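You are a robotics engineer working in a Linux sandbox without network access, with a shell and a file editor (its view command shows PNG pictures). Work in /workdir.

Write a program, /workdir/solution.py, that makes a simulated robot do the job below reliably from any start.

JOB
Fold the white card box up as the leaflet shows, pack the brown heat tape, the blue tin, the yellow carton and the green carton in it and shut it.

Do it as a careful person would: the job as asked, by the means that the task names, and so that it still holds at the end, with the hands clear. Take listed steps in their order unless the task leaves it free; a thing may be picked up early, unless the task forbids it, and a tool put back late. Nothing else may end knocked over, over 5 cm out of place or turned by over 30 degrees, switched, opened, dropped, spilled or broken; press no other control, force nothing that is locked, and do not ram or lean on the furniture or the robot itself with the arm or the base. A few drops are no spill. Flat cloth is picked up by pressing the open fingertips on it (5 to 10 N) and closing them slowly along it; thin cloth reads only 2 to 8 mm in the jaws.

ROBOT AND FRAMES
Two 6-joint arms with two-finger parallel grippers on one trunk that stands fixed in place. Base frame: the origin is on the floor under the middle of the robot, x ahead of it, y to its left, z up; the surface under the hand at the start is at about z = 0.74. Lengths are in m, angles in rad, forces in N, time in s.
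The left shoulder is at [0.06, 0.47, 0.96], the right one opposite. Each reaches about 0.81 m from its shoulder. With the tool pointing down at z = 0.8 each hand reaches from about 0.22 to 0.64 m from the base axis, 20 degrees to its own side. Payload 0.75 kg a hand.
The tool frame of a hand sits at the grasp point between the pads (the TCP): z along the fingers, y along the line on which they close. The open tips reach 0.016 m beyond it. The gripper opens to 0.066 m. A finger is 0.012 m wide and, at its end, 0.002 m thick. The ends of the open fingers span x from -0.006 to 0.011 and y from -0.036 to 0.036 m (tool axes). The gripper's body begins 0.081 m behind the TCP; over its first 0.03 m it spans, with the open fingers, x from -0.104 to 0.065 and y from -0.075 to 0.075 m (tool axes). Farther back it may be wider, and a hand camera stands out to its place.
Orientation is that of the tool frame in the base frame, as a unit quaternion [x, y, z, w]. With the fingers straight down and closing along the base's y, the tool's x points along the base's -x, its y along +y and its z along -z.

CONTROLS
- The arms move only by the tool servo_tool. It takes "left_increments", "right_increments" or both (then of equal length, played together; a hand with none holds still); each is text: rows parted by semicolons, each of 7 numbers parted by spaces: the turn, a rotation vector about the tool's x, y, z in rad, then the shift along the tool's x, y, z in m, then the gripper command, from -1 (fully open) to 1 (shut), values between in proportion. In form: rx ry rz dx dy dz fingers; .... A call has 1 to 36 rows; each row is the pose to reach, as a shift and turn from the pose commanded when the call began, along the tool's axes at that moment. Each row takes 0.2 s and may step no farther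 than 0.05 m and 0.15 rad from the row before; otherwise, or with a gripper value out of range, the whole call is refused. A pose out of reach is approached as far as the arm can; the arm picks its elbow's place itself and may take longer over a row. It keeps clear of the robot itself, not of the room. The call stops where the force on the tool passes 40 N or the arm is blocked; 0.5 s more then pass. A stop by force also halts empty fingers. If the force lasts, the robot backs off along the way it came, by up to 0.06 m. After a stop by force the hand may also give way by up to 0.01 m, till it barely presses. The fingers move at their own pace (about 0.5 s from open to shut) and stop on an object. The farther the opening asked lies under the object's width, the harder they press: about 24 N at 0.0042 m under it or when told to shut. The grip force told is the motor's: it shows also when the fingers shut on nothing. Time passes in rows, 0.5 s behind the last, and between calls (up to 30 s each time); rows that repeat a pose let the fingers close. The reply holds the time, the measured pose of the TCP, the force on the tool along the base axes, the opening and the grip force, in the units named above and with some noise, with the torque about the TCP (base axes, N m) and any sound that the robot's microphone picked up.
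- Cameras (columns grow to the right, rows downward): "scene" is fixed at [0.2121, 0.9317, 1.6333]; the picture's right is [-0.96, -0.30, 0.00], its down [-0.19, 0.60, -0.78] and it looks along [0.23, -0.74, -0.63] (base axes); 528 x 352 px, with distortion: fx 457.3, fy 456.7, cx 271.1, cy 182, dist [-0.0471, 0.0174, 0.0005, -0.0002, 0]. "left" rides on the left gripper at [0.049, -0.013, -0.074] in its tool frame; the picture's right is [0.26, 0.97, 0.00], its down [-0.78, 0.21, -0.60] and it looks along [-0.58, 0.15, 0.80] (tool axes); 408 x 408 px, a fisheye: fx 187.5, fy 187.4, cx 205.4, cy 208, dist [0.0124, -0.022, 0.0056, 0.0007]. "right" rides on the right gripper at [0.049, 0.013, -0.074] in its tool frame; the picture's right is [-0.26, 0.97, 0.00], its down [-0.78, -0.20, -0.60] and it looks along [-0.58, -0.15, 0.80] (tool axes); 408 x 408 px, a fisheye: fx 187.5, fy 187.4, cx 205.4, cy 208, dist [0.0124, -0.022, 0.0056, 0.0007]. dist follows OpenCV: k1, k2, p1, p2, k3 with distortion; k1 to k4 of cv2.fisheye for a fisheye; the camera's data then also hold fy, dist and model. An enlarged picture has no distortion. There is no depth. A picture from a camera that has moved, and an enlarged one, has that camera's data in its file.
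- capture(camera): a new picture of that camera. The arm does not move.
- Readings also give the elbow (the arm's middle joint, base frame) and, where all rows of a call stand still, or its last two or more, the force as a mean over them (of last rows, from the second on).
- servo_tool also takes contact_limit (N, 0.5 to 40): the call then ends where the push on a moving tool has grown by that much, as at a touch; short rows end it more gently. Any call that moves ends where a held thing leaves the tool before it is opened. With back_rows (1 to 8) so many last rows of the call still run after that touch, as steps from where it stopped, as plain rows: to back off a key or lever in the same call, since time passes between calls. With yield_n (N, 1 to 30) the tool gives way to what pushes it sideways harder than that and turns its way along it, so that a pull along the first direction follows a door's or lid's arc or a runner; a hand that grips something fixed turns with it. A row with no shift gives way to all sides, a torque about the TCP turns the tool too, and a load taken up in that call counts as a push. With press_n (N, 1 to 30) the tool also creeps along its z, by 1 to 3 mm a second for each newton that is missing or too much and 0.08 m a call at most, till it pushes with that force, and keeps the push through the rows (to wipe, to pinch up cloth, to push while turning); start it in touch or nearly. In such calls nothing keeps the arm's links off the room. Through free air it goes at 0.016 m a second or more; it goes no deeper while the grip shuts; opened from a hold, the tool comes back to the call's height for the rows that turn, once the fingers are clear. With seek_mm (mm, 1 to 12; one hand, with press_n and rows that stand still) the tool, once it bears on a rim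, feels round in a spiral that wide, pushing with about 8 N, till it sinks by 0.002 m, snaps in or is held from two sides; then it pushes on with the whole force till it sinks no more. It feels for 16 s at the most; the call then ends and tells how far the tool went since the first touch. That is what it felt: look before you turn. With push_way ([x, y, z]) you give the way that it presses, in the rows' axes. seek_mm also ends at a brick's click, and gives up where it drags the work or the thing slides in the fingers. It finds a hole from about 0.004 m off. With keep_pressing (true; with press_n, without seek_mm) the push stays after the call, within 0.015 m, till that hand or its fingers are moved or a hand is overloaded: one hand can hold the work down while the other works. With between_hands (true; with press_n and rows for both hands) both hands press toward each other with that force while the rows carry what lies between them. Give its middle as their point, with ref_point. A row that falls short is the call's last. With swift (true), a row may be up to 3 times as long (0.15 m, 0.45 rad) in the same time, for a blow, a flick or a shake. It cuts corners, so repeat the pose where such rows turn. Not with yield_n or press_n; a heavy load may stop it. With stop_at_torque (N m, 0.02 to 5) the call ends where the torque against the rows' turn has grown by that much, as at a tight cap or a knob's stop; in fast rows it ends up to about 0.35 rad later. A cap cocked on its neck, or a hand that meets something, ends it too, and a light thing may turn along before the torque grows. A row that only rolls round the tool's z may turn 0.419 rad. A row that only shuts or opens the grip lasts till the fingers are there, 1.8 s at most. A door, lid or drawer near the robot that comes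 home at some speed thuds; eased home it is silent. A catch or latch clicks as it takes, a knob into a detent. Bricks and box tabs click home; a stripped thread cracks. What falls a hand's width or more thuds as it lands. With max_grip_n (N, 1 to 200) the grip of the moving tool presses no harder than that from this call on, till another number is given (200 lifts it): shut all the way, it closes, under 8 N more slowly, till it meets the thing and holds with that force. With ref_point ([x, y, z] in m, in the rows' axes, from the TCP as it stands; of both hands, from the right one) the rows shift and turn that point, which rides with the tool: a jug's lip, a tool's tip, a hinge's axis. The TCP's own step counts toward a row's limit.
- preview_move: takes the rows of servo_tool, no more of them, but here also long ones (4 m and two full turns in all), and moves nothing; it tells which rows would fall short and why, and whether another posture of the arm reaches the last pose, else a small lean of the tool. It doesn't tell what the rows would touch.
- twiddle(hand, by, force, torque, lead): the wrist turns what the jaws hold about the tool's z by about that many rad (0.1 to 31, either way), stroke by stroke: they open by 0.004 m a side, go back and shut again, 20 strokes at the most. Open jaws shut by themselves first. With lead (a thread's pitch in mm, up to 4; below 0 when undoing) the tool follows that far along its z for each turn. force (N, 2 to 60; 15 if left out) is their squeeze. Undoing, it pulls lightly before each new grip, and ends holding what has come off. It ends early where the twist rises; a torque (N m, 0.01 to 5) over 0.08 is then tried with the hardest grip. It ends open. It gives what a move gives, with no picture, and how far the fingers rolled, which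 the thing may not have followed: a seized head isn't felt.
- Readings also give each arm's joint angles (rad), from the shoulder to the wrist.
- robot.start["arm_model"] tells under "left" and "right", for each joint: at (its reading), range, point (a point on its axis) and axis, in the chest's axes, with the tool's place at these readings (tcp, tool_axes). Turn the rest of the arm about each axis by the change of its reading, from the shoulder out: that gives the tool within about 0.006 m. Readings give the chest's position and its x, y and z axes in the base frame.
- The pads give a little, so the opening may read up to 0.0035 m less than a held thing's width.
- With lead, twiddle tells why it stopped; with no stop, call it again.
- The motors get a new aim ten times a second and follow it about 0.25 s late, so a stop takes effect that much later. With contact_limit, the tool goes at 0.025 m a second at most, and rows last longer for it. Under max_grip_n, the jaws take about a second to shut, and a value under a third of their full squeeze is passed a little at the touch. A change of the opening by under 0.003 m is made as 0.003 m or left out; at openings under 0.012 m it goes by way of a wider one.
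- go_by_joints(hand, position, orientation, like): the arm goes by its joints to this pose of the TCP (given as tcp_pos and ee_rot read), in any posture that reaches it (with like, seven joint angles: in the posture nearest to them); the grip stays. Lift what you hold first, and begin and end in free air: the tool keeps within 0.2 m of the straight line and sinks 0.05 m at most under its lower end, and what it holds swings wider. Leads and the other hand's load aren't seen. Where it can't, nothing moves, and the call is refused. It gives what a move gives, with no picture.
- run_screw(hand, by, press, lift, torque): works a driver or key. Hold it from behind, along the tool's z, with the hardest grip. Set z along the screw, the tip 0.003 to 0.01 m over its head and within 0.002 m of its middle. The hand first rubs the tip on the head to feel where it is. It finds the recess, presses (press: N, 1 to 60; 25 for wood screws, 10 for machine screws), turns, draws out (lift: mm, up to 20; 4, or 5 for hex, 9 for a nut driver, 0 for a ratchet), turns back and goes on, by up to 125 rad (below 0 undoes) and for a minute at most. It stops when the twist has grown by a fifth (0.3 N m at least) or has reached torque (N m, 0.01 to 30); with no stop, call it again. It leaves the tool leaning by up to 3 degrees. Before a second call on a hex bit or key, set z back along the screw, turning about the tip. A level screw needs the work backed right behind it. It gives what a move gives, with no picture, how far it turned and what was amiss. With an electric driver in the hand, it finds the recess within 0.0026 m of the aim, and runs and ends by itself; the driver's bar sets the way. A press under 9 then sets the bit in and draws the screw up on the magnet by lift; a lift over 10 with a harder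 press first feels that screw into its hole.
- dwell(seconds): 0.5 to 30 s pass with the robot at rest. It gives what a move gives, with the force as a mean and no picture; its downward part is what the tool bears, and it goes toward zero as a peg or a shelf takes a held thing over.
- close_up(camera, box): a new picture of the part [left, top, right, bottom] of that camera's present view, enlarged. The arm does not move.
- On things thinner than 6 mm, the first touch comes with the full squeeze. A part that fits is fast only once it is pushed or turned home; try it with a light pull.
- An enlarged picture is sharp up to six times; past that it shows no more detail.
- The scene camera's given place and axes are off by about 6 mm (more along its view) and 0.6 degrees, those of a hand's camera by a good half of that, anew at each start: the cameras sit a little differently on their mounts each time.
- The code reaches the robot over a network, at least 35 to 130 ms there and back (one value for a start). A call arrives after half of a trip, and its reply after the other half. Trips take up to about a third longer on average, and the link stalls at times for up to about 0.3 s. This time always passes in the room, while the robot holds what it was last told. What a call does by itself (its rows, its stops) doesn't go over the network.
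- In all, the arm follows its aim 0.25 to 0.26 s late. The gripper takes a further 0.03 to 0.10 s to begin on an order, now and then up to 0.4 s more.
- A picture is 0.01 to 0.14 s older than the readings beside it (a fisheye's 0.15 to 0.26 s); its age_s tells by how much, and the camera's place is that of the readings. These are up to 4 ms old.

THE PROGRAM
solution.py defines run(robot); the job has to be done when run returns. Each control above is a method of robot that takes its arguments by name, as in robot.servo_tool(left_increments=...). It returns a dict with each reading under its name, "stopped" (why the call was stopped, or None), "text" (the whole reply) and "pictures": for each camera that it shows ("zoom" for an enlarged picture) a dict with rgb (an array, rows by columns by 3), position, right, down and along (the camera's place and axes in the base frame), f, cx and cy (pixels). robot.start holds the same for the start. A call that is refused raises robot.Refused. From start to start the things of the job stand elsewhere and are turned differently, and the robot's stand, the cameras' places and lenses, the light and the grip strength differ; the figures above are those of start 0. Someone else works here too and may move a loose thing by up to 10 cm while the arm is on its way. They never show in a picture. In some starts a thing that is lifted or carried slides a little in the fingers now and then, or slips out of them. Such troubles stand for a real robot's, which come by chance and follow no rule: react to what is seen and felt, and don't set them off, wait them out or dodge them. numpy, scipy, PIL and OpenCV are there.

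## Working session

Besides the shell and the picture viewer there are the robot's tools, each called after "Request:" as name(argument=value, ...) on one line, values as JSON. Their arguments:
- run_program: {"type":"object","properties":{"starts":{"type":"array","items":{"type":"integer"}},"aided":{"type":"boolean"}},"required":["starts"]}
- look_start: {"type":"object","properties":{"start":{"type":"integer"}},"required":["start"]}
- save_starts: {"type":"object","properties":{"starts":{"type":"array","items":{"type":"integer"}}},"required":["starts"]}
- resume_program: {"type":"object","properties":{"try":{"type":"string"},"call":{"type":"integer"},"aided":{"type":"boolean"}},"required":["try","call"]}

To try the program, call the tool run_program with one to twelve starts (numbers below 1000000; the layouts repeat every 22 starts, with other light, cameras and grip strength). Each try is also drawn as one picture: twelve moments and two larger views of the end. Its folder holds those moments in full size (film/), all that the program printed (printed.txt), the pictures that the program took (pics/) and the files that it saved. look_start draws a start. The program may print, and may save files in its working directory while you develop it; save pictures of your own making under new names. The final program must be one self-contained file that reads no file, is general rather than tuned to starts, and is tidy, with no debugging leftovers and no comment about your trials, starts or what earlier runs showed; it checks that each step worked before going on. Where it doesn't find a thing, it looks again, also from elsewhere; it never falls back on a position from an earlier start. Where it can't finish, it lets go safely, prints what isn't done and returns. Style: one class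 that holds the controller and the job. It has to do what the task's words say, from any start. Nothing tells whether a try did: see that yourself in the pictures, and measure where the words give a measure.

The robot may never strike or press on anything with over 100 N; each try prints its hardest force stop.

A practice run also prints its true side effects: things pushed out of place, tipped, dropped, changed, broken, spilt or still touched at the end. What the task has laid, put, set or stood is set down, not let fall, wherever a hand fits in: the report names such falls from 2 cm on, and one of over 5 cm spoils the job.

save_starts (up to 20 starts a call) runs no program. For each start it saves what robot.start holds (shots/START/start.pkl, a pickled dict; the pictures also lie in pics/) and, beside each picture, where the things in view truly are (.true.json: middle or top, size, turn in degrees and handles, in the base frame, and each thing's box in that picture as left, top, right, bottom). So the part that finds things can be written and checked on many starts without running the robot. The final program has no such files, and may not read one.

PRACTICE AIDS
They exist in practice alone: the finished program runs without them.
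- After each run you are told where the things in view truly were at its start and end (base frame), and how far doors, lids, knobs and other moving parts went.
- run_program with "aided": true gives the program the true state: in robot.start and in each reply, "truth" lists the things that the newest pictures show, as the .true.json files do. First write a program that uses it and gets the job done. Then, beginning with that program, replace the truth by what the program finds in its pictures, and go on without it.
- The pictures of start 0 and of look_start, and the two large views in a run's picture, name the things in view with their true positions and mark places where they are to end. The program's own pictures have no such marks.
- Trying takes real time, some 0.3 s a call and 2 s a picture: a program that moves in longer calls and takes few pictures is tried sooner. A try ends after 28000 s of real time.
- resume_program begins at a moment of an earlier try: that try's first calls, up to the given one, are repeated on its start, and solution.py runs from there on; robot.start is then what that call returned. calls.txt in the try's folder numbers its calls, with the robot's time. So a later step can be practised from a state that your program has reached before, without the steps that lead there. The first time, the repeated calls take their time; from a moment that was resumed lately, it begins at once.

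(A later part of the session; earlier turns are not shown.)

```bash
cd /workdir && cat src/b_ctrl.py
```

```text
# ---------------------------------------------------------------- what is estimated from pictures

def make_state():
    """Slots of the estimated state, and the spread of each before anything is seen."""
    spreads = {'box': [0.5, 0.5, 0.2 * MM, 0.1 * DEG, 0.1 * DEG, 3], 'folds': [0.3 * DEG] * len(PANELS.names),
               'jitter': [0.3 * MM] * 3 + [0.08 * DEG] * 3}
    for hand in HANDS:
        spreads[hand] = [0.8 * DEG] * 3 + [1.8 * DEG] * 3 + [4 * MM] * 3 + [0.2 * DEG] * 3 + [2 * MM] * 2
        spreads[hand + ' mount'] = [3.5 * MM] * 3 + [0.35 * DEG] * 3
    ends = np.cumsum([len(s) for s in spreads.values()])
    slots = {name: np.arange(end - len(s), end) for (name, s), end in zip(spreads.items(), ends)}
    return slots, np.concatenate(list(spreads.values()))


SLOT, SPREAD = make_state()


def nudged(T, by):
    return pose(turn(by[3:]) @ T[:3, :3], T[:3, 3] + by[:3])


class Trouble(Exception):
    """Something that the job cannot get past."""


class Setback(Trouble):
    """Something after which the step can be tried again."""


class BoxPacker:
    def __init__(self, robot):
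        self.robot = robot
        start = robot.start
        chest = pose(Rotation.from_matrix(np.array(start['chest axes']).T).as_matrix(), start['chest position'])
        self.arm = {h: make_arm(start['arm_model'][h], chest) for h in HANDS}
        self.x, self.cov = np.zeros(len(SPREAD)), np.diag(SPREAD ** 2)
        self.x[SLOT['box'][[0, 1, 5]]] = 0.38, 0.06, -0.1
        self.q, self.opening, self.aim, self.plan, self.asked = {}, {}, {}, {}, {}
        self.sense, self.rested, self.trim, self.push, self.parking, self.parked = {}, {}, {}, {}, {}, {}
        self.white, self.items, self.heard, self.locked = {}, make_items(), '', ()
        self.place, self.carrying, self.free_x, self.interrupted = None, False, 0.56, set()
        self.take(start)
        self.mount = {}
        for h in HANDS:
            self.start_from_rest(h)
            self.mount[h] = inv(self.aim[h]) @ make_view(start['pictures'][h]).told
            self.parking[h] = self.joints_for(h, pose(self.leaning(h, 0), (0.38, 0.04 + SIDE[h] * 0.37, TABLE_Z + 0.15)))

    # ------------------------------------------------------------ kinematics with the estimated errors

    def take(self, reply):
        """Keep a reply; the joint angles are refined with the steadier reading of the tool."""
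        self.reply = self.listen(reply)
        for h in HANDS:
            told = pose(Rotation.from_quat(reply[h + '_ee_rot']).as_matrix(), reply[h + '_tcp_pos'])
            self.q[h] = self.joints_near(h, told, np.array(reply[h + '_joint angles'])[JOINTS])
            self.opening[h] = max(reply[h + '_grip_width'], 0)

    def listen(self, reply):
        self.heard += ' '.join(re.findall(r'heard:(.*)', reply.get('text', '')))
        return reply

    def joints_near(self, hand, told, q):
        T, J, _ = forward(self.arm[hand], q)
        weight = np.array([1 / (0.2 * MM)] * 3 + [1 / (0.06 * DEG)] * 3) ** 2
        return q + np.linalg.solve(J.T @ (J * weight[:, None]) + np.eye(6) / (0.06 * DEG) ** 2, J.T @ (weight * gap(T, told)))

    def true_tool(self, hand, q, x=None):
        errors = (self.x if x is None else x)[SLOT[hand]]
        T, J, points = forward(self.arm[hand], q + errors[:6])
        T[:3, 3] += errors[6:9] + errors[12] * unit(points[2] - points[1]) + errors[13] * unit(points[4] - points[2])
        return about(np.array([0.35, 0, TABLE_Z]), errors[9:12], 1) @ T, J

    def tool(self, hand):
        return self.true_tool(hand, self.q[hand])[0]

    def solve(self, hand, target, q):
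        """Joint angles near q that truly put the tool there, or None."""
        low, high = self.arm[hand].limits.T + np.array([[0.025], [-0.025]])
        low[2] = 0.3
        for _ in range(30):
            T, J = self.true_tool(hand, q)
            miss = gap(T, target)
            if np.abs(miss).max() < 3e-5:
                return q
            step = J.T @ np.linalg.solve(J @ J.T + 1e-5 * np.eye(6), miss)
            q = np.clip(q + step / max(1, np.abs(step).max() / 0.3), low, high)
        return q if np.abs(miss).max() < 1e-3 else None

    # ------------------------------------------------------------ moving

    def route(self, hand, stops, speed, q=None):
        """Rows (joint angles, opening, push) through stops of (pose, opening, push); None if one is out of reach."""
        q = self.plan[hand] if q is None else q
        last, rows = (self.true_tool(hand, q)[0], self.asked[hand], self.push[hand]), []
        for stop in stops:
            g = gap(last[0], stop[0])
            n = int(np.ceil(max(np.linalg.norm(g[:3]) / (0.2 * speed), np.linalg.norm(g[3:]) / min(0.12, 1.2 * speed), 1e-3)))
            for t in np.arange(1, n + 1) / n:
                q = self.solve(hand, blend(last[0], stop[0], t), q)
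                if q is None:
                    return None
                rows.append((q, (1 - t) * last[1] + t * stop[1], (1 - t) * last[2] + t * stop[2]))
            last = stop
        return rows

    def move(self, speed=0.06, hold=0, grip=None, braced=False, firm=False, **stops):
        """Lead each named hand through its stops: a pose, or (pose, opening), or (pose, opening, push in N).

        With braced, the other hand, which holds the box down, leans against the sideways part of the push.
        With firm, the shoulder's friction adds to a downward push and never takes from it."""
        routes = {}
        for h, path in stops.items():
            full, opening = [], self.asked[h]
            for stop in path if isinstance(path, list) else [path]:
                stop = stop if isinstance(stop, tuple) else (stop,)
                opening = stop[1] if len(stop) > 1 and stop[1] is not None else opening
                full.append((stop[0], opening, np.asarray(stop[2], float) if len(stop) > 2 else np.zeros(3)))
            routes[h] = self.route(h, full, speed)
            if routes[h] is None:
                raise Setback(f'the {h} hand cannot reach a place')
        if braced:
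            other = OTHER[h]
            routes[other] = [(self.plan[other], self.asked[other], np.r_[-0.6 * push[:2], self.push[other][2]])
                             for _, _, push in routes[h]]
        self.play(routes, hold, firm, grip)

    def play(self, routes, hold=0, firm=False, grip=None):
        """Send rows to the arms, each aim leading its plan by what the joints will give to sag, friction and push."""
        grip = grip or (ITEM_GRIP if self.carrying else 200)
        count = max(len(rows) for rows in routes.values())
        aims = {}
        for h, rows in routes.items():
            aims[h] = []
            for q, opening, push in rows + rows[-1:] * (count - len(rows)):
                bend = forward(self.arm[h], q)[1][:3].T @ push / STIFFNESS
                travel = q + bend / 4 - self.rested[h]
                moving = np.abs(travel) > 0.06 * DEG
                self.sense[h] = np.where(moving, np.sign(travel), self.sense[h])
                self.rested[h] = self.rested[h] + moving * travel
                if firm and push[2] < 0:
                    self.sense[h][1] = np.sign(forward(self.arm[h], q)[1][2, 1] * push[2])
                lead = servo_lag(self.arm[h], q, self.sense[h]) + bend + self.trim[h]
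                aims[h].append((forward(self.arm[h], q + lead)[0], opening))
            self.plan[h], self.asked[h], self.push[h] = rows[-1]
        steps, last = [], {h: self.aim[h] for h in aims}
        for k in range(count):
            sizes = [np.linalg.norm(gap(last[h], aims[h][k][0]).reshape(2, 3), axis=1) / (0.048, 0.145) for h in aims]
            n = max(1, int(np.ceil(np.max(sizes))))
            steps += [{h: (blend(last[h], aims[h][k][0], (i + 1) / n), aims[h][k][1]) for h in aims} for i in range(n)]
            last = {h: aims[h][k][0] for h in aims}
        steps += steps[-1:] * hold
        while steps:
            text, part = {}, steps[:36]
            for h in part[0]:
                rows = [(inv(self.aim[h]) @ step[h][0], 1 - 2 * np.clip(step[h][1] / JAW_MAX, 0, 1)) for step in part]
                text[h + '_increments'] = '; '.join(' '.join('%.6f' % v for v in (*rotvec(D), *D[:3, 3], shut)) for D, shut in rows)
                self.aim[h] = part[-1][h][0]
            self.take(self.robot.servo_tool(**text, max_grip_n=grip))
            self.after_call(aims)
            why, steps = self.reply['stopped'], steps[36:]
            short = re.search(r'row (\d+).*short by', self.reply['text'])
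            if why and 'left the tool' in why and not self.carrying:
                idle = {h: (self.aim[h], self.asked[h]) for h in HANDS}
                steps = [{**idle, **step} for step in part[int(re.search(r'row (\d+)', why)[1]) - 1:] + steps]
                self.aim = {h: forward(self.arm[h], self.q[h])[0] for h in HANDS}
                steps.insert(0, {h: (blend(self.aim[h], T, 0.5), opening) for h, (T, opening) in steps[0].items()})
            elif why or short:
                aim = {**self.aim, **{h: T for h, (T, _) in part[int(short[1]) - 1].items()}} if not why else {}
                for h in HANDS:
                    self.start_from_rest(h)
                self.aim.update(aim)
                self.interrupted = set(HANDS)
                raise Setback(why or 'a move fell short')

    def start_from_rest(self, hand):
        self.aim[hand] = forward(self.arm[hand], self.q[hand])[0]
        self.plan[hand], self.rested[hand], self.asked[hand] = self.q[hand], self.q[hand], self.opening[hand]
        self.sense[hand], self.trim[hand], self.push[hand] = np.zeros(6), np.zeros(6), np.zeros(3)

    def after_call(self, aims):
        pass

    def joints_for(self, hand, target):
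        """The joint angles for a pose with the elbow up and the wrist bent the usual way, or None."""
        wrist = apply(target, -0.2 * Z) - self.arm[hand].point[1]
        waist = self.arm[hand].at[0] + np.sign(self.arm[hand].axis[0, 2]) * wrap(
            np.arctan2(wrist[1], wrist[0]) - np.arctan2(*(self.arm[hand].point[4] - self.arm[hand].point[1])[1::-1]))
        for swing, roll in ((0, 0), (0, 2), (0, -2), (1.3, 0), (-1.3, 0), (1.3, -2), (-1.3, 2), (2.3, -2), (-2.3, 2)):
            q = self.solve(hand, target, np.array([waist, 0.5, 1.4, swing, 1.0, roll]))
            if q is not None and q[4] > 0:
                return q
        return None

    def travel(self, hand, stops, hold=0):
        """Swing a hand through free air by its joints, through stops of (pose, opening)."""
        q, opening, rows, self.trim[hand] = self.plan[hand], self.asked[hand], [], np.zeros(6)
        for target, width in stops:
            end = self.joints_for(hand, target)
            if end is None:
                raise Setback(f'the {hand} hand cannot reach a place')
            shifted = np.linalg.norm(gap(self.true_tool(hand, q)[0], target)[:3])
            n = int(np.ceil(max(shifted / 0.04, np.abs(end - q).max() / 0.12, 1e-3)))
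            rows += [(q + t * (end - q), opening + t * (width - opening), np.zeros(3)) for t in np.arange(1, n + 1) / n]
            q, opening = end, width
        self.play({hand: rows}, hold)

    def miss(self, hand):
        """Shift from where the fingertips are planned to be to where they are."""
        return apply(self.tool(hand), TIP) - apply(self.true_tool(hand, self.plan[hand])[0], TIP)

    def follow(self, hand, stops, **options):
        """Lead a hand against a load, and learn on the way what its joints lack of the plan."""
        for k in range(0, len(stops), 3):
            self.move(hold=1, **options, **{hand: stops[k:k + 3]})
            self.trim[hand] += 0.8 * np.clip(self.plan[hand] - self.q[hand], -1.5 * DEG, 1.5 * DEG)
            self.note('follow', hand)

    def settle(self, *hands, within=0.8 * MM, tries=2, hold=1):
        """In free air: learn what the joints still lack of the plan, and make it up."""
        for _ in range(tries):
            off = [h for h in hands if np.linalg.norm(self.miss(h)) > within]
            if not off:
                return
            for h in off:
                lack = self.plan[h] - self.q[h]
                sense = np.where(np.abs(lack) > 0.06 * DEG, np.sign(lack), self.sense[h])
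                self.trim[h] += np.clip(lack, -DEG, DEG)
                self.sense[h] = sense
            self.play({h: [(self.plan[h], self.asked[h], self.push[h])] for h in off}, hold)

    # ------------------------------------------------------------ seeing

    def box(self, x=None):
        b = (self.x if x is None else x)[SLOT['box']]
        return pose(turn(Z * b[5]) @ turn((b[3], b[4], 0)), (b[0], b[1], TABLE_Z + CARD / 2 + b[2]))

    def frames(self):
        return panel_frames(self.box(), self.x[SLOT['folds']])

    def fold(self, name):
        """A crease's angle in degrees."""
        return self.x[SLOT['folds'][PANELS.index[name]]] / DEG

    def loosen(self, slots, spread):
        self.cov[slots, slots] += np.square(spread)

    def forget(self, slots, value, spread):
        slots = np.atleast_1d(slots)
        self.cov[slots, :] = self.cov[:, slots] = 0
        self.x[slots], self.cov[slots, slots] = value, np.square(spread)

    def expect(self, name, angle, spread):
        self.forget(SLOT['folds'][PANELS.index[name]], angle * DEG, spread * DEG)

    def camera(self, view, x=None):
        x = self.x if x is None else x
        mount = nudged(self.mount[view.hand], x[SLOT[view.hand + ' mount']])
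        return nudged(self.true_tool(view.hand, view.q, x)[0], x[SLOT['jitter']]) @ mount

    def slopes(self, function, slots):
        """How a pose that depends on the state shifts and turns with these slots."""
        T, slopes = function(self.x), np.zeros((6, len(self.x)))
        for i in slots:
            x = self.x.copy()
            x[i] += 1e-5
            slopes[:, i] = gap(T, function(x)) / 1e-5
        return slopes

    def picture(self, hand):
        return self.prepare(hand, self.listen(self.robot.capture(camera=hand))['pictures'][hand])

    def prepare(self, hand, picture):
        self.forget(SLOT['jitter'], 0, SPREAD[SLOT['jitter']])
        view = make_view(picture)
        view.hand, view.q = hand, self.joints_near(hand, view.told @ inv(self.mount[hand]), self.q[hand])
        logs = cv2.GaussianBlur(np.log(view.rgb.astype(np.float32) + 6), (0, 0), 0.8)
        view.tint = logs[..., :2] - logs[..., 1:]
        view.card = cv2.GaussianBlur(np.log(view.rgb[..., 2].astype(np.float32) + 15), (0, 0), 0.7)
        view.mask = self.hand_mask(view, self.camera(view))
        view.free = (view.mask == 0) & shows(view, np.indices(view.mask.shape)[::-1].transpose(1, 2, 0))
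        return view

    def refine(self, measure, rounds):
        """Fold a picture into the state. measure(cov) gives offsets in pixels, their slopes and their weights."""
        prior, information, cov = self.x.copy(), np.linalg.inv(self.cov), self.cov
        for k in range(rounds):
            offsets, J, weights, reach = measure(cov, k)
            step = np.zeros(len(prior))
            for _ in range(4):
                scale = np.maximum(reach / 4, 0.5)
                w = weights / (1 + ((offsets - J @ step) / scale) ** 2) / (1.5 * scale) ** 2
                H = information + J.T @ (J * w[:, None])
                step = np.linalg.solve(H, J.T @ (w * offsets) + information @ (prior - self.x))
            self.x = self.x + step
            cov = 0.3 * cov + 0.7 * np.linalg.inv(H)
        self.cov = np.linalg.inv(H)
        return offsets - J @ step, weights

    def fit_fingers(self, hand, view):
        """Find where the hand's camera sits from the outline of its own fingertips."""
        slots = SLOT[hand + ' mount']
        points, directions = finger_rims(self.opening[hand])
        dark = cv2.GaussianBlur(-view.rgb.mean(2).astype(np.float32), (0, 0), 0.8)

        def measure(cov, k):
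            mount = nudged(self.mount[hand], self.x[slots])
            pixels, G = project_with_slope(view, mount, points)
            t = np.einsum('nij,nj->ni', G, directions)
            normals = t[:, ::-1] * (1, -1) / np.linalg.norm(t, axis=1)[:, None]
            reach = np.full(len(points), (36, 24, 16, 10, 6, 4, 3)[k])
            offsets, depth = find_falls(dark, pixels, normals, reach, 12)
            g = np.einsum('ni,nij->nj', normals, G)
            J = np.zeros((len(points), len(self.x)))
            J[:, slots] = np.c_[-g, np.cross(g, points - mount[:3, 3])]
            return offsets, J, (depth > 0) * 1.0, reach

        rest, used = self.refine(measure, 7)
        return np.mean((np.abs(rest) < 1) & (used > 0))

    def hand_mask(self, view, camera):
        """Where the fingers and the other dark parts of the robot cover the picture."""
        mask = cv2.morphologyEx((view.rgb.max(2) < 60).astype(np.uint8), cv2.MORPH_OPEN, np.ones((9, 9)))
        for hand in HANDS:
            tool = self.true_tool(hand, view.q if hand == view.hand else self.q[hand])[0]
            for side in (1, -1):
                rings = apply(tool, finger_corners(side, self.opening[hand])).reshape(4, 4, 3)
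                for a, b in zip(rings, rings[1:]):
                    for t in np.linspace(0, 0.75, 4):
                        corners = np.r_[a + t * (b - a), a + (t + 0.25) * (b - a)]
                        if apply(inv(camera), corners)[:, 2].min() > 0:
                            pixels = np.clip(project(view, camera, corners), -2000, 2000).astype(np.int32)
                            cv2.fillConvexPoly(mask, cv2.convexHull(pixels), 1)
        return cv2.dilate(mask, np.ones((7, 7))).astype(np.float32)

    def rim_pixels(self, view, camera, frames, only=None):
        """The outlines that the picture should show, each with its normal and that normal's slope in space."""
        points, along, outward, panel, faint = seen_rims(frames, camera[:3, 3], only)
        pixels, G = project_with_slope(view, camera, points)
        t = np.einsum('nij,nj->ni', G, along)
        normals = unit(t[:, ::-1] * (1, -1))
        normals *= np.sign((normals * np.einsum('nij,nj->ni', G, outward)).sum(1))[:, None]
        keep = shows(view, pixels)
        if keep.any():
            keep &= sample(view.mask, pixels) == 0
        weight = np.minimum(1, np.linalg.norm(t, axis=1) * 4 * MM / 3) * np.where(faint, 0.4, 1)
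        rims = dict(points=points, pixels=pixels, normals=normals, panel=panel, faint=faint, weight=weight,
                    slope=np.einsum('ni,nij->nj', normals, G))
        return SimpleNamespace(**{name: values[keep] for name, values in rims.items()})

    def search_box(self, view, within, only):
        """The pose on the table, this near to the last known one, where the outline of these panels fits the picture best."""
        camera, cell, half = self.camera(view), 3 * MM, 170
        eye = camera[:3, 3]
        _, pixels, free = plan_view(view, camera, np.r_[eye[:2], TABLE_Z], half, cell)
        slope = np.stack(np.gradient(sample(view.card, pixels))[::-1], -1) * free[..., None]
        slope = cv2.GaussianBlur(slope / (np.linalg.norm(slope, axis=-1, keepdims=True) + 0.04), (0, 0), 1.3)
        slope[[0, -1]] = slope[:, [0, -1]] = 0
        step = max(within / 36, cell)
        shifts = np.mgrid[-within:within:step, -within:within:step].reshape(2, -1).T
        shifts, turned, found = shifts[np.linalg.norm(shifts, axis=1) < within], min(5 * within, 50 * DEG), []
        for yaw in np.arange(-turned, turned, 2 * DEG):
            box = about(self.box()[:3, 3], Z, yaw) @ self.box()
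            points, _, outward, _, faint = seen_rims(panel_frames(box, self.x[SLOT['folds']]), eye, only)
            scale = (eye[2] - TABLE_Z) / np.maximum(eye[2] - points[:, 2], MM)
            flat, beyond = (cast(p, eye, TABLE_Z) for p in (points, points + MM * outward))
            keep = ~faint & (scale < 3)
            cells = ((flat - eye[:2])[keep, None] + scale[keep, None, None] * shifts) / cell + half
            scores = np.einsum('nsi,ni->s', sample(slope, cells), unit(flat - beyond)[keep]) if keep.any() else np.zeros(1)
            found.append((scores.max(), shift((*shifts[scores.argmax()], 0)) @ box))
        return max(found, key=lambda f: f[0])[1]

    def fit_box(self, view, only=None, guess=None, rounds=8):
        """Fit the box's outlines to a picture, starting from a guessed pose; gives the share of them that was found."""
        own = np.r_[SLOT[view.hand], SLOT[view.hand + ' mount'], SLOT['jitter']]
        eye_slopes = self.slopes(lambda x: self.camera(view, x), own)
        box_slopes = self.slopes(self.box, SLOT['box'])
        first_camera = self.camera(view)

        def measure(cov, k):
            camera, frames = self.camera(view), self.frames()
            rims = view.rims = self.rim_pixels(view, camera, frames, only)
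            if not len(rims.points):
                return np.zeros(0), np.zeros((0, len(self.x))), np.zeros(0), np.zeros(0)
            g = rims.slope
            J = np.c_[-g, np.cross(g, rims.points - camera[:3, 3])] @ eye_slopes
            J -= np.c_[-g, np.cross(g, rims.points - frames[0, :3, 3])] @ box_slopes
            hinges = np.einsum('nij,nj->ni', frames[:, :3, :3], PANELS.axis)
            pivots = np.einsum('nij,nj->ni', frames[:, :3, :3], PANELS.pivot) + frames[:, :3, 3]
            levers = np.cross(hinges, rims.points[:, None] - pivots)
            J[:, SLOT['folds']] = (levers * g[:, None]).sum(2) * PANELS.moved_by[rims.panel]
            if guess is not None and k < 3:
                aimed = project(view, first_camera, apply(guess @ inv(frames[0]), rims.points))
                return ((aimed - rims.pixels) * rims.normals).sum(1), J, rims.weight * 10, np.full(len(J), 600)
            reach = np.clip(2.5 * np.sqrt(((J @ cov) * J).sum(1)), 2, 25)
            if guess is not None:
                reach = np.maximum(reach, 14 * 0.7 ** (k - 3))
            offsets, depth = find_falls(view.card, rims.pixels, rims.normals, reach, 0.08, rims.faint)
            found = rims.pixels + rims.normals * offsets[:, None]
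            return offsets, J, rims.weight * ((depth > 0) & shows(view, found) & (sample(view.mask, found) == 0)), reach

        rest, used = self.refine(measure, rounds + 4 * (guess is not None))
        view.hit = (np.abs(rest) < 1) & (used > 0)
        return view.hit @ view.rims.weight / (view.rims.weight.sum() + 3)

    def scan_folds(self, view, creases, shapes, within, reach):
        """Take for some creases those of the given angles at which the picture best shows the panels that hang on them."""
        slots, camera, folds = SLOT['folds'][creases], self.camera(view), self.x[SLOT['folds']].copy()
        moved = PANELS.moved_by[:, creases[0]] > 0
        white = np.clip(1.5 - np.abs(view.tint - self.white[view.hand]).max(2) / 0.12, -1, 1)
        white *= view.free * (1 - silhouette(view, camera, self.frames(), ~moved))
        odd = (shapes - self.x[slots]) / np.maximum(np.sqrt(self.cov[slots, slots]), 2 * DEG)
        likely = np.abs(odd).max(1) < np.abs(odd).max(1).min() + within
        shapes, scores = shapes[likely], -2 * np.log1p(odd[likely] ** 2).sum(1)
        for k, folds[creases] in enumerate(shapes):
            frames = panel_frames(self.box(), folds)
            rims = self.rim_pixels(view, camera, frames, moved)
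            scores[k] += 0.01 * (white * silhouette(view, camera, frames, moved)).sum()
            if len(rims.points):
                offsets, depth = find_falls(view.card, rims.pixels, rims.normals, reach, 0.06, rims.faint)
                scores[k] += rims.weight @ (np.minimum(depth / 0.2, 1) * np.exp(-(offsets / (0.6 * reach)) ** 2) - 0.3)
        self.forget(slots, shapes[scores.argmax()], 2.5 * DEG)

    def look(self, hand, slid=3 * MM, far=45 * MM, least=0.5):
        """Take a picture and learn from it where the box is now, and the angles that are in doubt.

        If the fit is poor, the box may have slid as far as `far`, or the panels that fit worst may stand otherwise."""
        view, before = self.picture(hand), (self.x, self.cov)

        def fitted(slid, bent=None):
            self.x, self.cov = before[0].copy(), before[1].copy()
            if bent is not None:
                self.loosen(SLOT['folds'][bent], 12 * DEG)
            share = self.locate(view, slid)
            seen, found = (np.bincount(view.rims.panel, view.rims.weight * hit, len(PANELS.names)) for hit in (1, view.hit))
            amiss = (seen > 6) & (found < 0.3 * seen) & ~np.isin(PANELS.names, ('base', *self.locked))
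            return SimpleNamespace(share=share, found=found.sum(), slid=slid, x=self.x, cov=self.cov, amiss=amiss)

        def better(fit, other, by):
            return other if other.share > fit.share + by and (other.found > fit.found + 3 or fit.share < 0.4) else fit

        fit = fitted(slid)
        if far and fit.share < 0.78:
            fit = better(fit, fitted(far), 0.08)
        if far and fit.amiss.any():
            fit = better(fit, fitted(fit.slid, fit.amiss), 0.03)
        self.share = fit.share
        if fit.share < least:
            self.x, self.cov = before
            raise Setback('the box is not where it was')
        self.x, self.cov = fit.x, fit.cov
        for item in self.items:
            if item.in_box is not None:
                item.pose = self.box() @ item.in_box
        return view

    def locate(self, view, slid):
        """Fit the box to a picture after it may have slid so far; gives the share of its outlines that was found."""
        self.loosen(SLOT['box'][[0, 1, 5]], min(slid, 0.1) * np.array([1, 1, 8]))
        doubtful, front, lid = self.doubtful(), [PANELS.index[name] for name in FRONT], [PANELS.index['back'], PANELS.index['lid']]
        doubtful[front[1:]] |= doubtful[front].any()
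        if slid > 30 * MM:
            expected, spreads = self.x[SLOT['folds']], np.sqrt(np.diag(self.cov)[SLOT['folds']])
            known = PANELS.moved_by @ self.doubtful(10) == 0
            guess = self.search_box(view, slid, known)
            self.x[SLOT['box'][[0, 1, 5]]] = *guess[:2, 3], rotvec(guess)[2]
            self.fit_box(view, known, guess)
            self.forget(SLOT['folds'][doubtful], expected[doubtful], spreads[doubtful])
        rough = self.x.copy(), self.cov.copy()
        if doubtful.any():
            self.fit_box(view, PANELS.moved_by @ doubtful == 0)
            if doubtful[front].any():
                self.scan_folds(view, front, FRONT_SHAPES, 2.5, 5)
            if doubtful[lid].all():
                self.scan_folds(view, lid, LID_SHAPES, 2.5, 6)
            for i in np.flatnonzero(self.doubtful()):
                least = -75 if 'ear' in PANELS.names[i] else 0
                self.scan_folds(view, [i], np.arange(least, 130, 1.5)[:, None] * DEG, np.inf, 2.5)
            angles, (self.x, self.cov) = self.x[SLOT['folds'][doubtful]], rough
            self.forget(SLOT['folds'][doubtful], angles, 2.5 * DEG)
        return self.fit_box(view)

    def doubtful(self, spread=3.5):
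        return np.diag(self.cov)[SLOT['folds']] > (spread * DEG) ** 2

    def learn_white(self, view):
        """The tint that the card has in this camera."""
        u, v = np.meshgrid(np.linspace(-0.07, 0.07, 15), np.linspace(-0.22, 0.05, 28))
        pixels = project(view, self.camera(view), apply(self.box(), np.c_[u.ravel(), v.ravel(), 0 * u.ravel()]))
        self.white[view.hand] = np.median(sample(view.tint, pixels)[shows(view, pixels) & (sample(view.mask, pixels) == 0)], 0)

    def see_item(self, view, item, centre, span):
        """The pose of a thing that lies level with this point and near it, and how well its colour fills its outline."""
        camera = self.camera(view)
        colour = np.clip(item.colour(*(view.tint - self.white[view.hand]).transpose(2, 0, 1)) / 0.05, -1, 1).astype(np.float32)
        place, top = shift(centre), centre[2] + ITEM_HEIGHT
        for cell, span, turns in ((3 * MM, span, np.arange(0, 180, 15)), (MM, 12 * MM, np.arange(-90, 90, 6)),
                                  (0.6 * MM, 3 * MM, np.arange(-6, 7, 1.5))):
            half = int(0.06 / cell)
            grid, pixels, free = plan_view(view, camera, np.r_[place[:2, 3], top], int(span / cell) + half, cell)
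            image, found = np.where(free & (grid[..., 0] > TABLE_NEAR), sample(colour, pixels), -0.7 if cell > 2 * MM else 0), []
            for angle in [0] if item.round else turns * DEG:
                turned = place @ pose(turn(Z * angle))
                corners = np.r_[item_corners(item, turned), item_corners(item, turned, ITEM_HEIGHT)]
                cells = (cast(corners, camera[:3, 3], top) - place[:2, 3]) / cell + half
                inside = np.zeros((2 * half + 1,) * 2, np.uint8)
                cv2.fillConvexPoly(inside, cv2.convexHull(np.round(16 * cells).astype(np.int32)), 1, shift=4)
                around = cv2.dilate(inside, np.ones((2 * int(7 * MM / cell) + 1,) * 2)) - inside
                kernel = -1.0 * around / around.sum()
                if item.hole:
                    hole = cv2.circle(np.zeros_like(inside), (half, half), round(item.hole / 2 / cell), 1, -1)
                    cv2.circle(inside, (half, half), round((item.hole + 6 * MM) / 2 / cell), 0, -1)
                    kernel = 0.7 * kernel - 0.5 * hole / hole.sum()
                kernel += inside / inside.sum()
                score, where = best_match(image, kernel)
                found.append((score, pose(turned[:3, :3], grid[where] - ITEM_HEIGHT * Z), kernel))
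            _, place, kernel = max(found, key=lambda f: f[0])
        return place, best_match(np.maximum(image, 0), kernel)[0]
```

```bash
cd /workdir && sed -n 1,470p src/c_job.py
```

```text
    # ------------------------------------------------------------ getting about

    def planned(self, hand):
        return self.true_tool(hand, self.plan[hand])[0]

    def at(self, tip, R):
        """Tool pose with the middle of the fingertips at a point; both given in the box's frame."""
        return self.box() @ pose(R, np.asarray(tip, float) - R @ TIP)

    def leaning(self, hand, lean):
        """Tool axes for a hand that leans to its own side, with its camera on that side."""
        return axes((0, -SIDE[hand] * np.sin(lean * DEG), -np.cos(lean * DEG)), SIDE[hand] * Y)

    def reach(self, hand, target, opening, hold=0):
        """Go through free air to a pose, by way of a height that clears the box."""
        top = max(apply(frame, np.c_[o, 0 * o[:, 0]])[:, 2].max() for frame, o in zip(self.frames(), PANELS.outline))
        start, end = (self.lifted(hand, T, max(top + 0.03, TABLE_Z + 0.07) - apply(T, TIP)[2]) for T in (self.planned(hand), target))
        self.travel(hand, [(start, self.asked[hand]), (end, opening), (target, opening)], hold)

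    def arrive(self, hand, target, opening, hold=1):
        """Reach a pose close to the box, and make up what the arm lacks of it."""
        self.reach(hand, target, opening, hold)
        self.settle(hand, within=2 * MM, tries=1, hold=hold)

    def lifted(self, hand, tool, by):
        """A tool pose raised by so much, and drawn towards the shoulder where it would else be out of reach."""
        tool = shift(max(by, 0) * Z) @ tool
        arm = apply(tool, -0.2 * Z) - self.arm[hand].point[1]
        return shift(-max(np.linalg.norm(arm) - WRIST_REACH, 0) * 1.1 * unit(arm * (1, 1, 0))) @ tool

    def let_go(self, hand):
        """Take the push and the squeeze off a hand and lift it."""
        opening = max(self.opening[hand] + 5 * MM * (self.reply[hand + '_grip_force'] > 3), self.asked[hand])
        start = self.planned(hand)
        eased = [(start, opening, self.push[hand] * t) for t in (0.6, 0.3, 0)]
        self.move(speed=0.1, **{hand: eased + [self.lifted(hand, start, 50 * MM)]})

    def stand_by(self, hand):
        """Park a hand. It always comes in the same way, so its readings there tell which pose a stop has left commanded."""
        if self.push[hand].any():
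            self.let_go(hand)
        q = self.parking[hand]
        if np.abs(self.plan[hand] - q).max() > 1e-6:
            self.reach(hand, self.true_tool(hand, q + 3 * DEG)[0], self.asked[hand])
            self.play({hand: [(q + t * DEG, self.asked[hand], np.zeros(3)) for t in (3, 1.5, 0)]}, hold=2)
            reading = forward(self.arm[hand], self.q[hand])[0]
            drift = reading @ inv(self.parked.setdefault(hand, reading))
            off = np.linalg.norm(gap(reading, self.parked[hand]).reshape(2, 3), axis=1)
            self.note_drift(hand, off)
            if hand in self.interrupted and (off > (5 * MM, 0.8 * DEG)).any():
                self.aim[hand] = drift @ self.aim[hand]
            self.interrupted.discard(hand)

    def overlook(self, hand, ahead=0.0):
        """Bring a hand's camera high over the table, turned forward by this angle."""
        self.stand_by(OTHER[hand])
        R = turn(-Y * ahead * DEG) @ turn(-X * SIDE[hand] * 12 * DEG) @ axes(-Z, -X)
        self.reach(hand, pose(R, (0.41 + 0.003 * ahead, 0.04 + SIDE[hand] * 0.07, TABLE_Z + 0.22)), JAW_MAX, hold=3)

    def hold_down(self, hand, u, v, lean, opening, force):
        """Press the box to the table with the open fingertips, unless the hand does so already."""
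        if self.push[hand].any():
            return
        R = self.leaning(hand, lean)
        height = CARD / 2 - ((finger_corners(1, opening)[:4] - TIP) @ R[2]).min()
        self.reach(hand, self.at((u, v, height + 60 * MM), R), opening, hold=2)
        self.look(hand)
        on = self.at((u, v, height), R)
        self.move(speed=0.08, **{hand: shift(5 * MM * Z) @ on})
        self.move(speed=0.02, hold=1, **{hand: [on, (on, opening, -force * Z)]})

    # ------------------------------------------------------------ trying till it has worked

    def until(self, what, done, step, creases=(), tries=4):
        """Repeat a step, which is told the number of the attempt, till it is seen to have worked."""
        for attempt in range(tries):
            if done():
                return
            try:
                self.keep_place()
                step(attempt)
            except Setback as setback:
                print(f'{what}: {setback}')
                self.recover(creases)
        if not done():
            raise Trouble(f'{what} did not work')

    def withdraw(self):
        self.carrying = False
        for hand in HANDS:
            if apply(self.tool(hand), TIP)[2] < TABLE_Z + 0.13:
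                self.let_go(hand)
        for hand in HANDS:
            self.stand_by(hand)

    def recover(self, creases):
        """Take the hands away and see anew how the box lies."""
        self.withdraw()
        for name in creases:
            self.expect(name, self.fold(name), 25)
        self.find_box()

    def find_box(self):
        for hand, ahead in (('left', 0), ('right', 0), ('left', 15), ('right', -15)):
            try:
                self.overlook(hand, ahead)
                self.look(hand, 6 * MM, ANYWHERE, least=0.55)
                return self.stand_by(hand)
            except Setback:
                continue
        raise Trouble('the box cannot be found')

    def calibrate(self, hand):
        """Learn a hand's errors from pictures of the flat blank and of its own fingertips."""
        side = SIDE[hand]
        self.overlook(hand)
        self.learn_white(self.look(hand, ANYWHERE, far=0))
        centre = np.array([0.35, 0.03 + side * 0.06, TABLE_Z + 0.095])
        for yaw, tilt, offset in ((0, (0, 0), (0, 0, 0)), (0.6, (-0.5, 0.4), (-0.03, 0, -0.02)), (-1.5, (-0.5, -0.1), (0.07, -0.05, -0.02))):
            R = turn((side * tilt[0], tilt[1], 0)) @ turn(Z * side * yaw) @ axes(-Z, -X)
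            self.travel(hand, [(pose(R, centre + np.multiply(offset, (1, side, 1))), JAW_MAX)], hold=3)
            if yaw == 0:
                self.fit_fingers(hand, make_view(self.robot.close_up(camera=hand, box=[110, 110, 310, 310])['pictures']['zoom']))
            self.look(hand, 0, far=0)

    def get_bearings(self):
        for hand in HANDS:
            for attempt in range(4):
                known = self.x.copy(), self.cov.copy()
                try:
                    self.calibrate(hand)
                    break
                except Setback:
                    self.x, self.cov = known
            else:
                raise Trouble('the blank cannot be found')
        try:
            self.overlook('left')
            self.look('left', 0, far=0)
        except Setback:
            self.find_box()

    # ------------------------------------------------------------ sliding the box

    def lies_at(self, place, within):
        off = gap(self.box(), place)
        return abs(off[0]) < within and abs(off[1]) < 1.5 * within and abs(off[5]) < 8 * within

    def keep_place(self):
        if self.place is not None and not self.lies_at(self.place, 11 * MM):
            self.withdraw()
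            self.slide_box(self.place)

    def assume_box(self, place):
        self.x[SLOT['box'][[0, 1, 5]]] = *place[:2, 3], rotvec(place)[2]

    def drag_blank(self, place, force):
        """Slide the blank under the fingertips of both hands."""
        spots = {'left': (-0.02, 0.03, CARD / 2), 'right': (0.045, -0.2, CARD / 2)}

        def touch(hand, box, up=0.0, force=0.0, way=0):
            R = self.leaning(hand, 14)
            return pose(R, apply(box, spots[hand]) + (up + MM) * Z - R @ TIP), 4 * MM, force * (0.35 * way - Z)

        for hand in HANDS:
            self.reach(hand, *touch(hand, self.box(), 60 * MM)[:2], hold=2)
        self.look('left')
        start = self.box()
        self.move(speed=0.08, **{h: touch(h, start, 5 * MM) for h in HANDS})
        self.move(speed=0.02, hold=1, **{h: [touch(h, start), touch(h, start, 0, force)] for h in HANDS})
        steps = 1 + int(max(np.linalg.norm(gap(touch(h, start)[0], touch(h, place)[0])) for h in HANDS) / (8 * MM))
        beyond = about(apply(place, -0.085 * Y), Z, np.clip(0.4 * gap(start, place)[5], -4 * DEG, 4 * DEG)) @ place
        path = [blend(start, beyond, t) for t in np.linspace(0, 1, steps + 1)[1:]]
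        ways = {h: unit(apply(beyond, spots[h]) - apply(start, spots[h]) + 1e-6) for h in HANDS}
        self.move(speed=0.1, hold=2, **{h: [touch(h, box, 0, force, ways[h]) for box in path] for h in HANDS})
        self.note('dragged', 'left'); self.note('dragged', 'right')
        self.assume_box(place)
        self.move(speed=0.12, hold=3, **{h: [touch(h, beyond, 0, force * t) for t in np.linspace(1, -0.2, 7)]
                                         + [(touch(h, place, 110 * MM)[0], JAW_MAX)] for h in HANDS})
        self.look('left', 10 * MM)

    def lead_box(self, place):
        """Slide the box by its front wall."""
        x, y, _ = self.box()[:3, 3]
        R = turn(Y * np.interp(x - 0.6 * y, (0.31, 0.5), (4, 27)) * DEG) @ axes(-Z, -X)
        hold = pose(R, (np.clip(0.37 - x, -0.04, 0.05), 0.0683, 0.025) - R @ TIP)

        def above(box, height):
            return self.lifted('left', box @ hold, height)

        self.stand_by('right')
        self.reach('left', above(self.box(), 80 * MM), JAW_MAX, hold=3)
        self.look('left')
        start = self.box()
        self.arrive('left', above(start, 25 * MM), 26 * MM)
        self.move(speed=0.05, left=start @ hold)
        self.move(hold=5, grip=14, left=(start @ hold, 0))
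        self.move(speed=0.05, hold=2, grip=14, left=[blend(start, place, t) @ hold for t in np.linspace(0.1, 1, 10)])
        self.note('led', 'left')
        self.assume_box(place)
        self.move(speed=0.08, hold=3, left=[(place @ hold, opening * MM) for opening in (10, 14, 20, 26)]
                  + [above(place, 25 * MM), (above(place, 90 * MM), JAW_MAX)])
        self.look('left', 6 * MM)

    def slide_box(self, place):
        """Bring the box to a working place, and keep it there from now on."""
        self.place = None
        self.until('sliding the box', lambda: self.lies_at(place, 6 * MM),
                   lambda attempt: self.lead_box(place) if self.locked else self.drag_blank(place, 6 + attempt), tries=6)
        self.place = place
        for hand in HANDS:
            self.stand_by(hand)

    # ------------------------------------------------------------ working at a crease

    def crease(self, name, along=0.0, towards=Y, lean=0.0):
        """A frame on a crease of the blank as it lies on the table: x leads out over the flat panel, z is up.

        The hand's camera is to be on the side of the box's direction `towards`, and the hand leans that way."""
        i = PANELS.index[name]
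        way = PANELS.way[i]
        frame = self.box() @ pose(np.c_[way, np.cross(Z, way), Z], PANELS.pivot[i])
        facing = np.sign(frame[:3, 1] @ self.box()[:3, :3] @ towards)
        return SimpleNamespace(frame=frame @ shift(facing * along * Y), outer=facing, inner=-facing,
                               upright=axes((0, -facing * np.sin(lean * DEG), -np.cos(lean * DEG)), facing * Y))

    def footed(self, crease, roll, opening, finger, out, height):
        """Tool pose rolled over the crease, with one fingertip this far out from it and this high."""
        R = turn(-Y * roll * DEG) @ crease.upright
        place = out * X - R @ (TIP + finger * opening / 2 * Y)
        place[2] = height - (finger_corners(finger, opening)[:4] @ R[2]).min()
        return crease.frame @ pose(R, place)

    def lever_up(self, hand, name, width, start, top, **how):
        """One stroke: a finger pins the card inside the crease, the other grips the panel's rim and rolls it up.

        The pinning finger slides if the jaws squeeze harder than it presses, so the squeeze grows only once it bears
        the whole press. The rim is let down gently: if it snaps back, it keeps nothing of the stroke."""
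        inset = 58 * MM - width

        def span(angle):
            across, _, up = turn(-Y * angle * DEG) @ (width, 0, -CARD / 2) + (inset, 0, -CARD / 2 - width * np.sin(start * DEG))
            return np.arctan2(up, across) / DEG + np.interp(angle - start, (0, 8, 30), (0, 0.7, 1.5)), np.hypot(across, up)

        def pinned(roll, opening, height=CARD / 2):
            return self.footed(crease, roll, opening, crease.inner, -inset - MM, height)

        def stroke(angle, inward=0.0):
            roll, opening = span(angle)
            return pinned(roll, opening - MM), opening - 10 * MM, crease.frame[:3, :3] @ (-inward, 0, -15)

        def beside(off, height):
            return self.footed(crease, low - 2, wide, crease.outer, wide - inset + off, height), wide

        crease, (low, wide), rest = self.crease(name, **how), span(start), max(top - 12, start + 4)
        if np.linalg.norm(gap(self.planned(hand), beside(6 * MM, 25 * MM)[0])[:3]) > 30 * MM:
            self.reach(hand, *beside(6 * MM, 25 * MM), hold=2)
            self.look(hand)
            crease = self.crease(name, **how)
        self.move(speed=0.06, hold=1, **{hand: [beside(6 * MM, height * MM) for height in (22, 9, 6)]})
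        self.settle(hand, within=MM)
        self.move(speed=0.02, hold=1, firm=True, **{hand: [beside(5 * MM, -CARD / 2), beside(-MM, -CARD / 2)]
                                                    + [(pinned(low, wide), wide, -force * Z) for force in (0, 7, 15)]})
        self.move(speed=0.07, hold=3, firm=True, grip=10, **{hand: stroke(start)})
        self.note('squeezed ' + name, hand, wide)
        self.move(speed=0.07, firm=True, grip=10, **{hand: [stroke(a) for a in np.linspace(start, start + 5, 6)[1:]]})
        self.move(speed=0.07, hold=10, firm=True, grip=15, **{hand: [stroke(a, 2) for a in np.linspace(start + 5, top, 9)[1:]]})
        self.note('top %.0f>%.0f' % (start, top), hand, span(top)[1])
        roll, openings = span(rest)[0], np.linspace(self.opening[hand], JAW_MAX, 6)
        self.move(speed=0.1, hold=2, grip=15, **{hand: [stroke(a) for a in np.linspace(top, rest, 5)[1:]]
                                                 + [(pinned(roll, w), w, -force * Z) for w, force in zip(openings, (9, 5, 2, 0, 0, 0))]
                                                 + [pinned(roll, JAW_MAX, 5 * MM), pinned(0, JAW_MAX, 35 * MM)]})

    def lift_rim(self, hand, names, width, **how):
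        """Lever a flat panel (the last of these creases) till its rim stays far enough off the table to be caught.

        The finger gets little hold on a rim that lies flat, so the strokes grow as the rim rises."""
        def slope():
            return max(sum(self.fold(name) for name in names), 0)

        def stroke(attempt):
            start = slope()
            self.lever_up(hand, names[0], width, start, start + min(16 + 2 * start, 26) * (1, 1, 0.8)[attempt % 3], **how)
            for name in names:
                self.expect(name, (start + 5) / len(names), 5)
            self.look(hand, least=0.62)

        self.until(f'lifting the {names[-1]} panel', lambda: slope() > 8, stroke, names, tries=12)

    def swing(self, hand, name, links, shapes, rest, torque, opening, hold, dwell=0, **how):
        """Carry a raised rim round with the pad of the outer finger, through these angles of its creases and back."""
        roll, depth = -10, 10 * MM

        def stop(angles, back=0.0, effort=1.0):
            headings = np.cumsum(angles) * DEG
            ways = np.c_[np.cos(headings), 0 * headings, np.sin(headings)]
            normal = np.cross(ways[-1], Y)
            rim = links @ ways - normal * CARD / 2
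            slant = max(headings[-1], (84.4 + roll) * DEG)
            dip = min(depth, (rim[2] + CARD / 2 - 0.5 * MM) / np.sin(slant))
            out, _, height = rim - dip * np.array([np.cos(slant), 0, np.sin(slant)])
            bent = np.clip((angles[0] - shapes[0][0]) / (shapes[-1][0] - shapes[0][0]), 0, 1)
            force = normal * torque * np.sqrt(bent) / (np.sum(links) - depth) - ways[-1] * np.interp(headings[-1] / DEG, (35, 70), (3, 0))
            return self.footed(crease, roll, opening, crease.outer, out + back, height), opening, effort * crease.frame[:3, :3] @ force

        crease = self.crease(name, **how)
        self.arrive(hand, shift(20 * MM * Z) @ stop(shapes[0], 6 * MM, 0)[0], opening)
        self.hold_down(OTHER[hand], **hold)
        crease = self.crease(name, **how)
        self.move(speed=0.08, **{hand: stop(shapes[0], 6 * MM, 0)})
        self.follow(hand, [stop(shapes[0], 0, 0)] + [stop(angles) for angles in (*shapes, shapes[-1], shapes[-1])], speed=0.04, braced=True)
        if dwell:
            self.take(self.robot.dwell(seconds=dwell))
        self.note('swung', hand); self.peek(hand, 'over')
        self.trim[hand] *= 0
        clear = stop(rest, 9 * MM, 0)[0]
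        back = [stop(angles, 0, 0.3) for angles in np.linspace(shapes[-1], rest, 5)]
        self.move(speed=0.06, hold=2, braced=True, **{hand: back + [clear, shift(30 * MM * Z) @ clear]})

    def fold_over(self, hand, name, width, angle, least, lever, **how):
        """Fold a panel that lies on the table so far over that it springs back no farther than to the least angle."""
        def step(attempt):
            self.lift_rim(hand, [name], width, **lever)
            shapes = np.linspace(self.fold(name), min(angle + 4 * attempt, 177), 13)[:, None]
            self.swing(hand, name, np.array([width]), shapes, [least], **how)
            self.expect(name, least + 4, 7)
            for ear, parent in zip(PANELS.names, PANELS.parent):
                if parent == PANELS.index[name]:
                    self.expect(ear, -17, 8)
            self.look(hand)

        self.until(f'folding the {name} panel', lambda: self.fold(name) > least, step, [name])
        self.stand_by(OTHER[hand])

    def fold_sides(self):
        for name, u, lever_lean, lean in (('side-', 15 * MM, 5, 14), ('side+', -15 * MM, 10, 22)):
            self.fold_over('left', name, 37 * MM, 149, 86.5, dict(along=0.045, lean=lever_lean),
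                           hold=dict(u=u, v=-0.045, lean=36, opening=0.05, force=17),
                           torque=0.17, opening=0.05, dwell=5, along=0.045, lean=lean)

    def crease_lid(self):
        """Crease the wings square and the flap less than square: its spring is what holds the lid shut."""
        for name, u, lever_lean, lean in (('wing-', 0.01, 3, 8), ('wing+', 0, 8, 18)):
            self.fold_over('right', name, 29.3 * MM, 168, 86, dict(towards=-Y, along=0.025, lean=lever_lean),
                           hold=dict(u=u, v=-0.12, lean=30, opening=0.06, force=20),
                           torque=0.19, opening=0.035, towards=-Y, along=0.025, lean=lean)
        self.fold_over('right', 'flap', 29.3 * MM, 130, 60, dict(towards=-X),
                       hold=dict(u=0, v=-0.095, lean=28, opening=0.03, force=20), torque=0.13, opening=0.028, towards=-X)

    # ------------------------------------------------------------ pushing at a panel that stands free

    def frames_with(self, **angles):
        folds = self.x[SLOT['folds']].copy()
        for name, angle in angles.items():
            folds[PANELS.index[name]] = angle * DEG
        return dict(zip(PANELS.names, panel_frames(self.box(), folds)))

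    def against(self, frame, name, point, R, opening=0.0, finger=0):
        """Tool pose with a fingertip (0: both) at a point of a panel, backed off till it just touches the outer face."""
        tool = pose(R, apply(frame, (*point, 0)) - R @ (TIP + finger * opening / 2 * Y))
        points = apply(inv(frame) @ tool, finger_points(opening, (finger,) if finger else (1, -1)))
        depth = points[covers(PANELS.index[name], points, MM), 2].max() + CARD / 2
        return shift(-depth * frame[:3, 2]) @ tool

    def fold_ear(self, hand, name, angle):
        i, lean, rest = PANELS.index[name], 18, 90
        side = np.sign(PANELS.pivot[i, 0])
        finger = side * np.sign(self.leaning(hand, lean)[0, 1])

        def stop(a, back=0.0, force=0.0, up=0.0):
            frame, opening = self.frames_with(**{name: a})[name], np.interp(a, (-20, 30), (38, 28)) * MM
            point = (side * (SIDE_U + np.interp(a, (0, 90), (8, 15)) * MM), PANELS.way[i, 1] * (EAR_V + 34 * MM))
            R = self.box()[:3, :3] @ turn(Y * side * np.interp(a, (-30, 0, 120), (2, 5, 0)) * DEG) @ self.leaning(hand, lean)
            place = self.against(frame, name, point, R, opening, finger)
            return shift(frame[:3, :3] @ (side * up, 0, -back)) @ place, opening, force * frame[:3, 2]

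        self.hold_down(OTHER[hand], 0, -SIDE[hand] * 0.092, lean=26, opening=0.06, force=14)
        self.arrive(hand, *stop(self.fold(name), 11 * MM, up=40 * MM)[:2], hold=2)
        self.expect(name, self.fold(name), 5)
        self.look(hand, MM)
        start = self.fold(name)
        self.move(speed=0.06, hold=8, **{hand: [stop(start, 11 * MM, up=35 * MM), stop(start, 10 * MM)]
                                         + [stop(a, 0, 1.2) for a in np.linspace(start, angle, 14)]})
        self.peek(hand, 'over')
        self.move(speed=0.07, hold=2, **{hand: [stop(a) for a in np.linspace(angle, rest, 5)]
                                         + [stop(rest, 14 * MM), stop(rest, 14 * MM, up=40 * MM)]})
        self.expect(name, 84, 7)
        self.expect(PANELS.names[PANELS.parent[i]], self.fold(PANELS.names[PANELS.parent[i]]) - 2, 3)
        self.look(hand, MM)

    def square_side(self, name, lean, angle):
        """Nudge a side that has sagged outward back to upright."""
        R = self.box()[:3, :3] @ self.leaning('left', lean)
        point = (np.sign(PANELS.pivot[PANELS.index[name], 0]) * (SIDE_U + 26 * MM), 0.04)

        def stop(a, back=0.0, force=0.0):
            frame = self.frames_with(**{name: a})[name]
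            return shift(-back * frame[:3, 2]) @ self.against(frame, name, point, R), 0, force * frame[:3, 2]

        self.hold_down('right', 0, -0.092, lean=26, opening=0.06, force=14)
        start = self.fold(name)
        first = stop(start, 10 * MM)[0]
        self.arrive('left', shift(25 * MM * Z) @ first, 0)
        self.move(speed=0.04, hold=10, left=[first] + [stop(a, 0, 2) for a in np.linspace(start, angle, 4)])
        self.move(speed=0.05, hold=2, left=[first, (shift(35 * MM * Z) @ first, 30 * MM)])
        self.expect(name, 89, 4)
        self.look('left', MM)

    def fold_ears(self):
        for hand, end in (('right', 'back'), ('left', 'front')):
            for h in HANDS:
                self.stand_by(h)
            for name in (end + ' ear+', end + ' ear-'):
                self.until(f'folding the {name}', lambda: self.fold(name) > 72,
                           lambda attempt: self.fold_ear(hand, name, 160 + 4 * attempt), [name])
        for name, lean in (('side-', 10), ('side+', 18)):
            self.until(f'squaring the {name} panel', lambda: self.fold(name) > 86.5,
                       lambda attempt: self.square_side(name, lean, 95 + 4 * attempt), [name])
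        self.stand_by('right')

    # ------------------------------------------------------------ the front wall

    def front_shape(self):
        return np.array([self.fold(name) for name in FRONT])

    def raise_front(self, attempt):
        self.lift_rim('left', FRONT[1:], 41.8 * MM, towards=-X)
        rest = (46, 10, 10)
        self.swing('left', 'front', np.array([38.1, 6.7, 35.1]) * MM, np.linspace(self.front_shape(), (89, 22, 22), 14), rest,
                   torque=0.16, opening=0.04, hold=FRONT_HOLD, towards=-X)
        for name, angle, spread in zip(FRONT, rest, (18, 6, 6)):
            self.expect(name, angle, spread)
        self.look('left', MM)

    def astride(self, shape, lean, opening=None, back=0.0, force=0.0, reach=27 * MM):
        """The left hand over the front wall: one fingertip on the inner wall, the other this far off the outer one."""
        crease = self.crease('front', towards=-X)
        frames = self.frames_with(**dict(zip(FRONT, shape)))
        R = crease.frame[:3, :3] @ turn(Y * lean * DEG) @ crease.upright
        inner, front = frames['inner'], frames['front']
        place = shift(-back * inner[:3, 2]) @ self.against(inner, 'inner', (0, 0.1164 + reach), R, 0, crease.inner)
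        across = crease.outer * R[:, 1]
        if opening is None:
            opening = (apply(inv(front) @ place, TIP)[2] + CARD / 2) / -(across @ front[:3, 2])
        return shift(across * opening / 2) @ place, opening, force * inner[:3, 2]

    def roll_front(self, attempt):
        """Roll the front wall over the ears, till the jaws hold it between them."""
        def pinch(shape, lean, squeeze):
            place, opening, _ = self.astride(shape, lean, reach=29 * MM)
            return place, opening - squeeze * MM

        def outside(front, back=0.0, force=0.0):
            frame, crease = self.frames_with(front=front)['front'], self.crease('front', towards=-X)
            R = crease.frame[:3, :3] @ turn(Y * 32 * DEG) @ crease.upright
            place = self.against(frame, 'front', (0, 0.1), R, 0.056, crease.outer)
            return shift(-back * frame[:3, 2]) @ place, 0.056, force * frame[:3, 2]

        self.hold_down('right', **FRONT_HOLD)
        start = self.front_shape()
        upright, over = np.maximum(start, (87, 14, 30)), np.maximum(start, (88, 78, 36))
        if start[1:].sum() < 60:
            first = self.astride(start, 28, 0.048, 10 * MM)
            path = [self.astride(a, 28, 0.048, 0, 2) for a in np.linspace(start, upright, 6)]
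            further = [self.astride(a, 28, 0.048, 0, 4) for a in np.linspace(upright, over, 6)]
        else:
            first = outside(start[0], 7 * MM)
            path = [outside(a, 0, 3) for a in np.linspace(start[0], 87, 6)]
            further = [self.astride(upright, 28, None, 5 * MM)] + [pinch(a, 28, 2) for a in np.linspace(upright, over, 4)]
```

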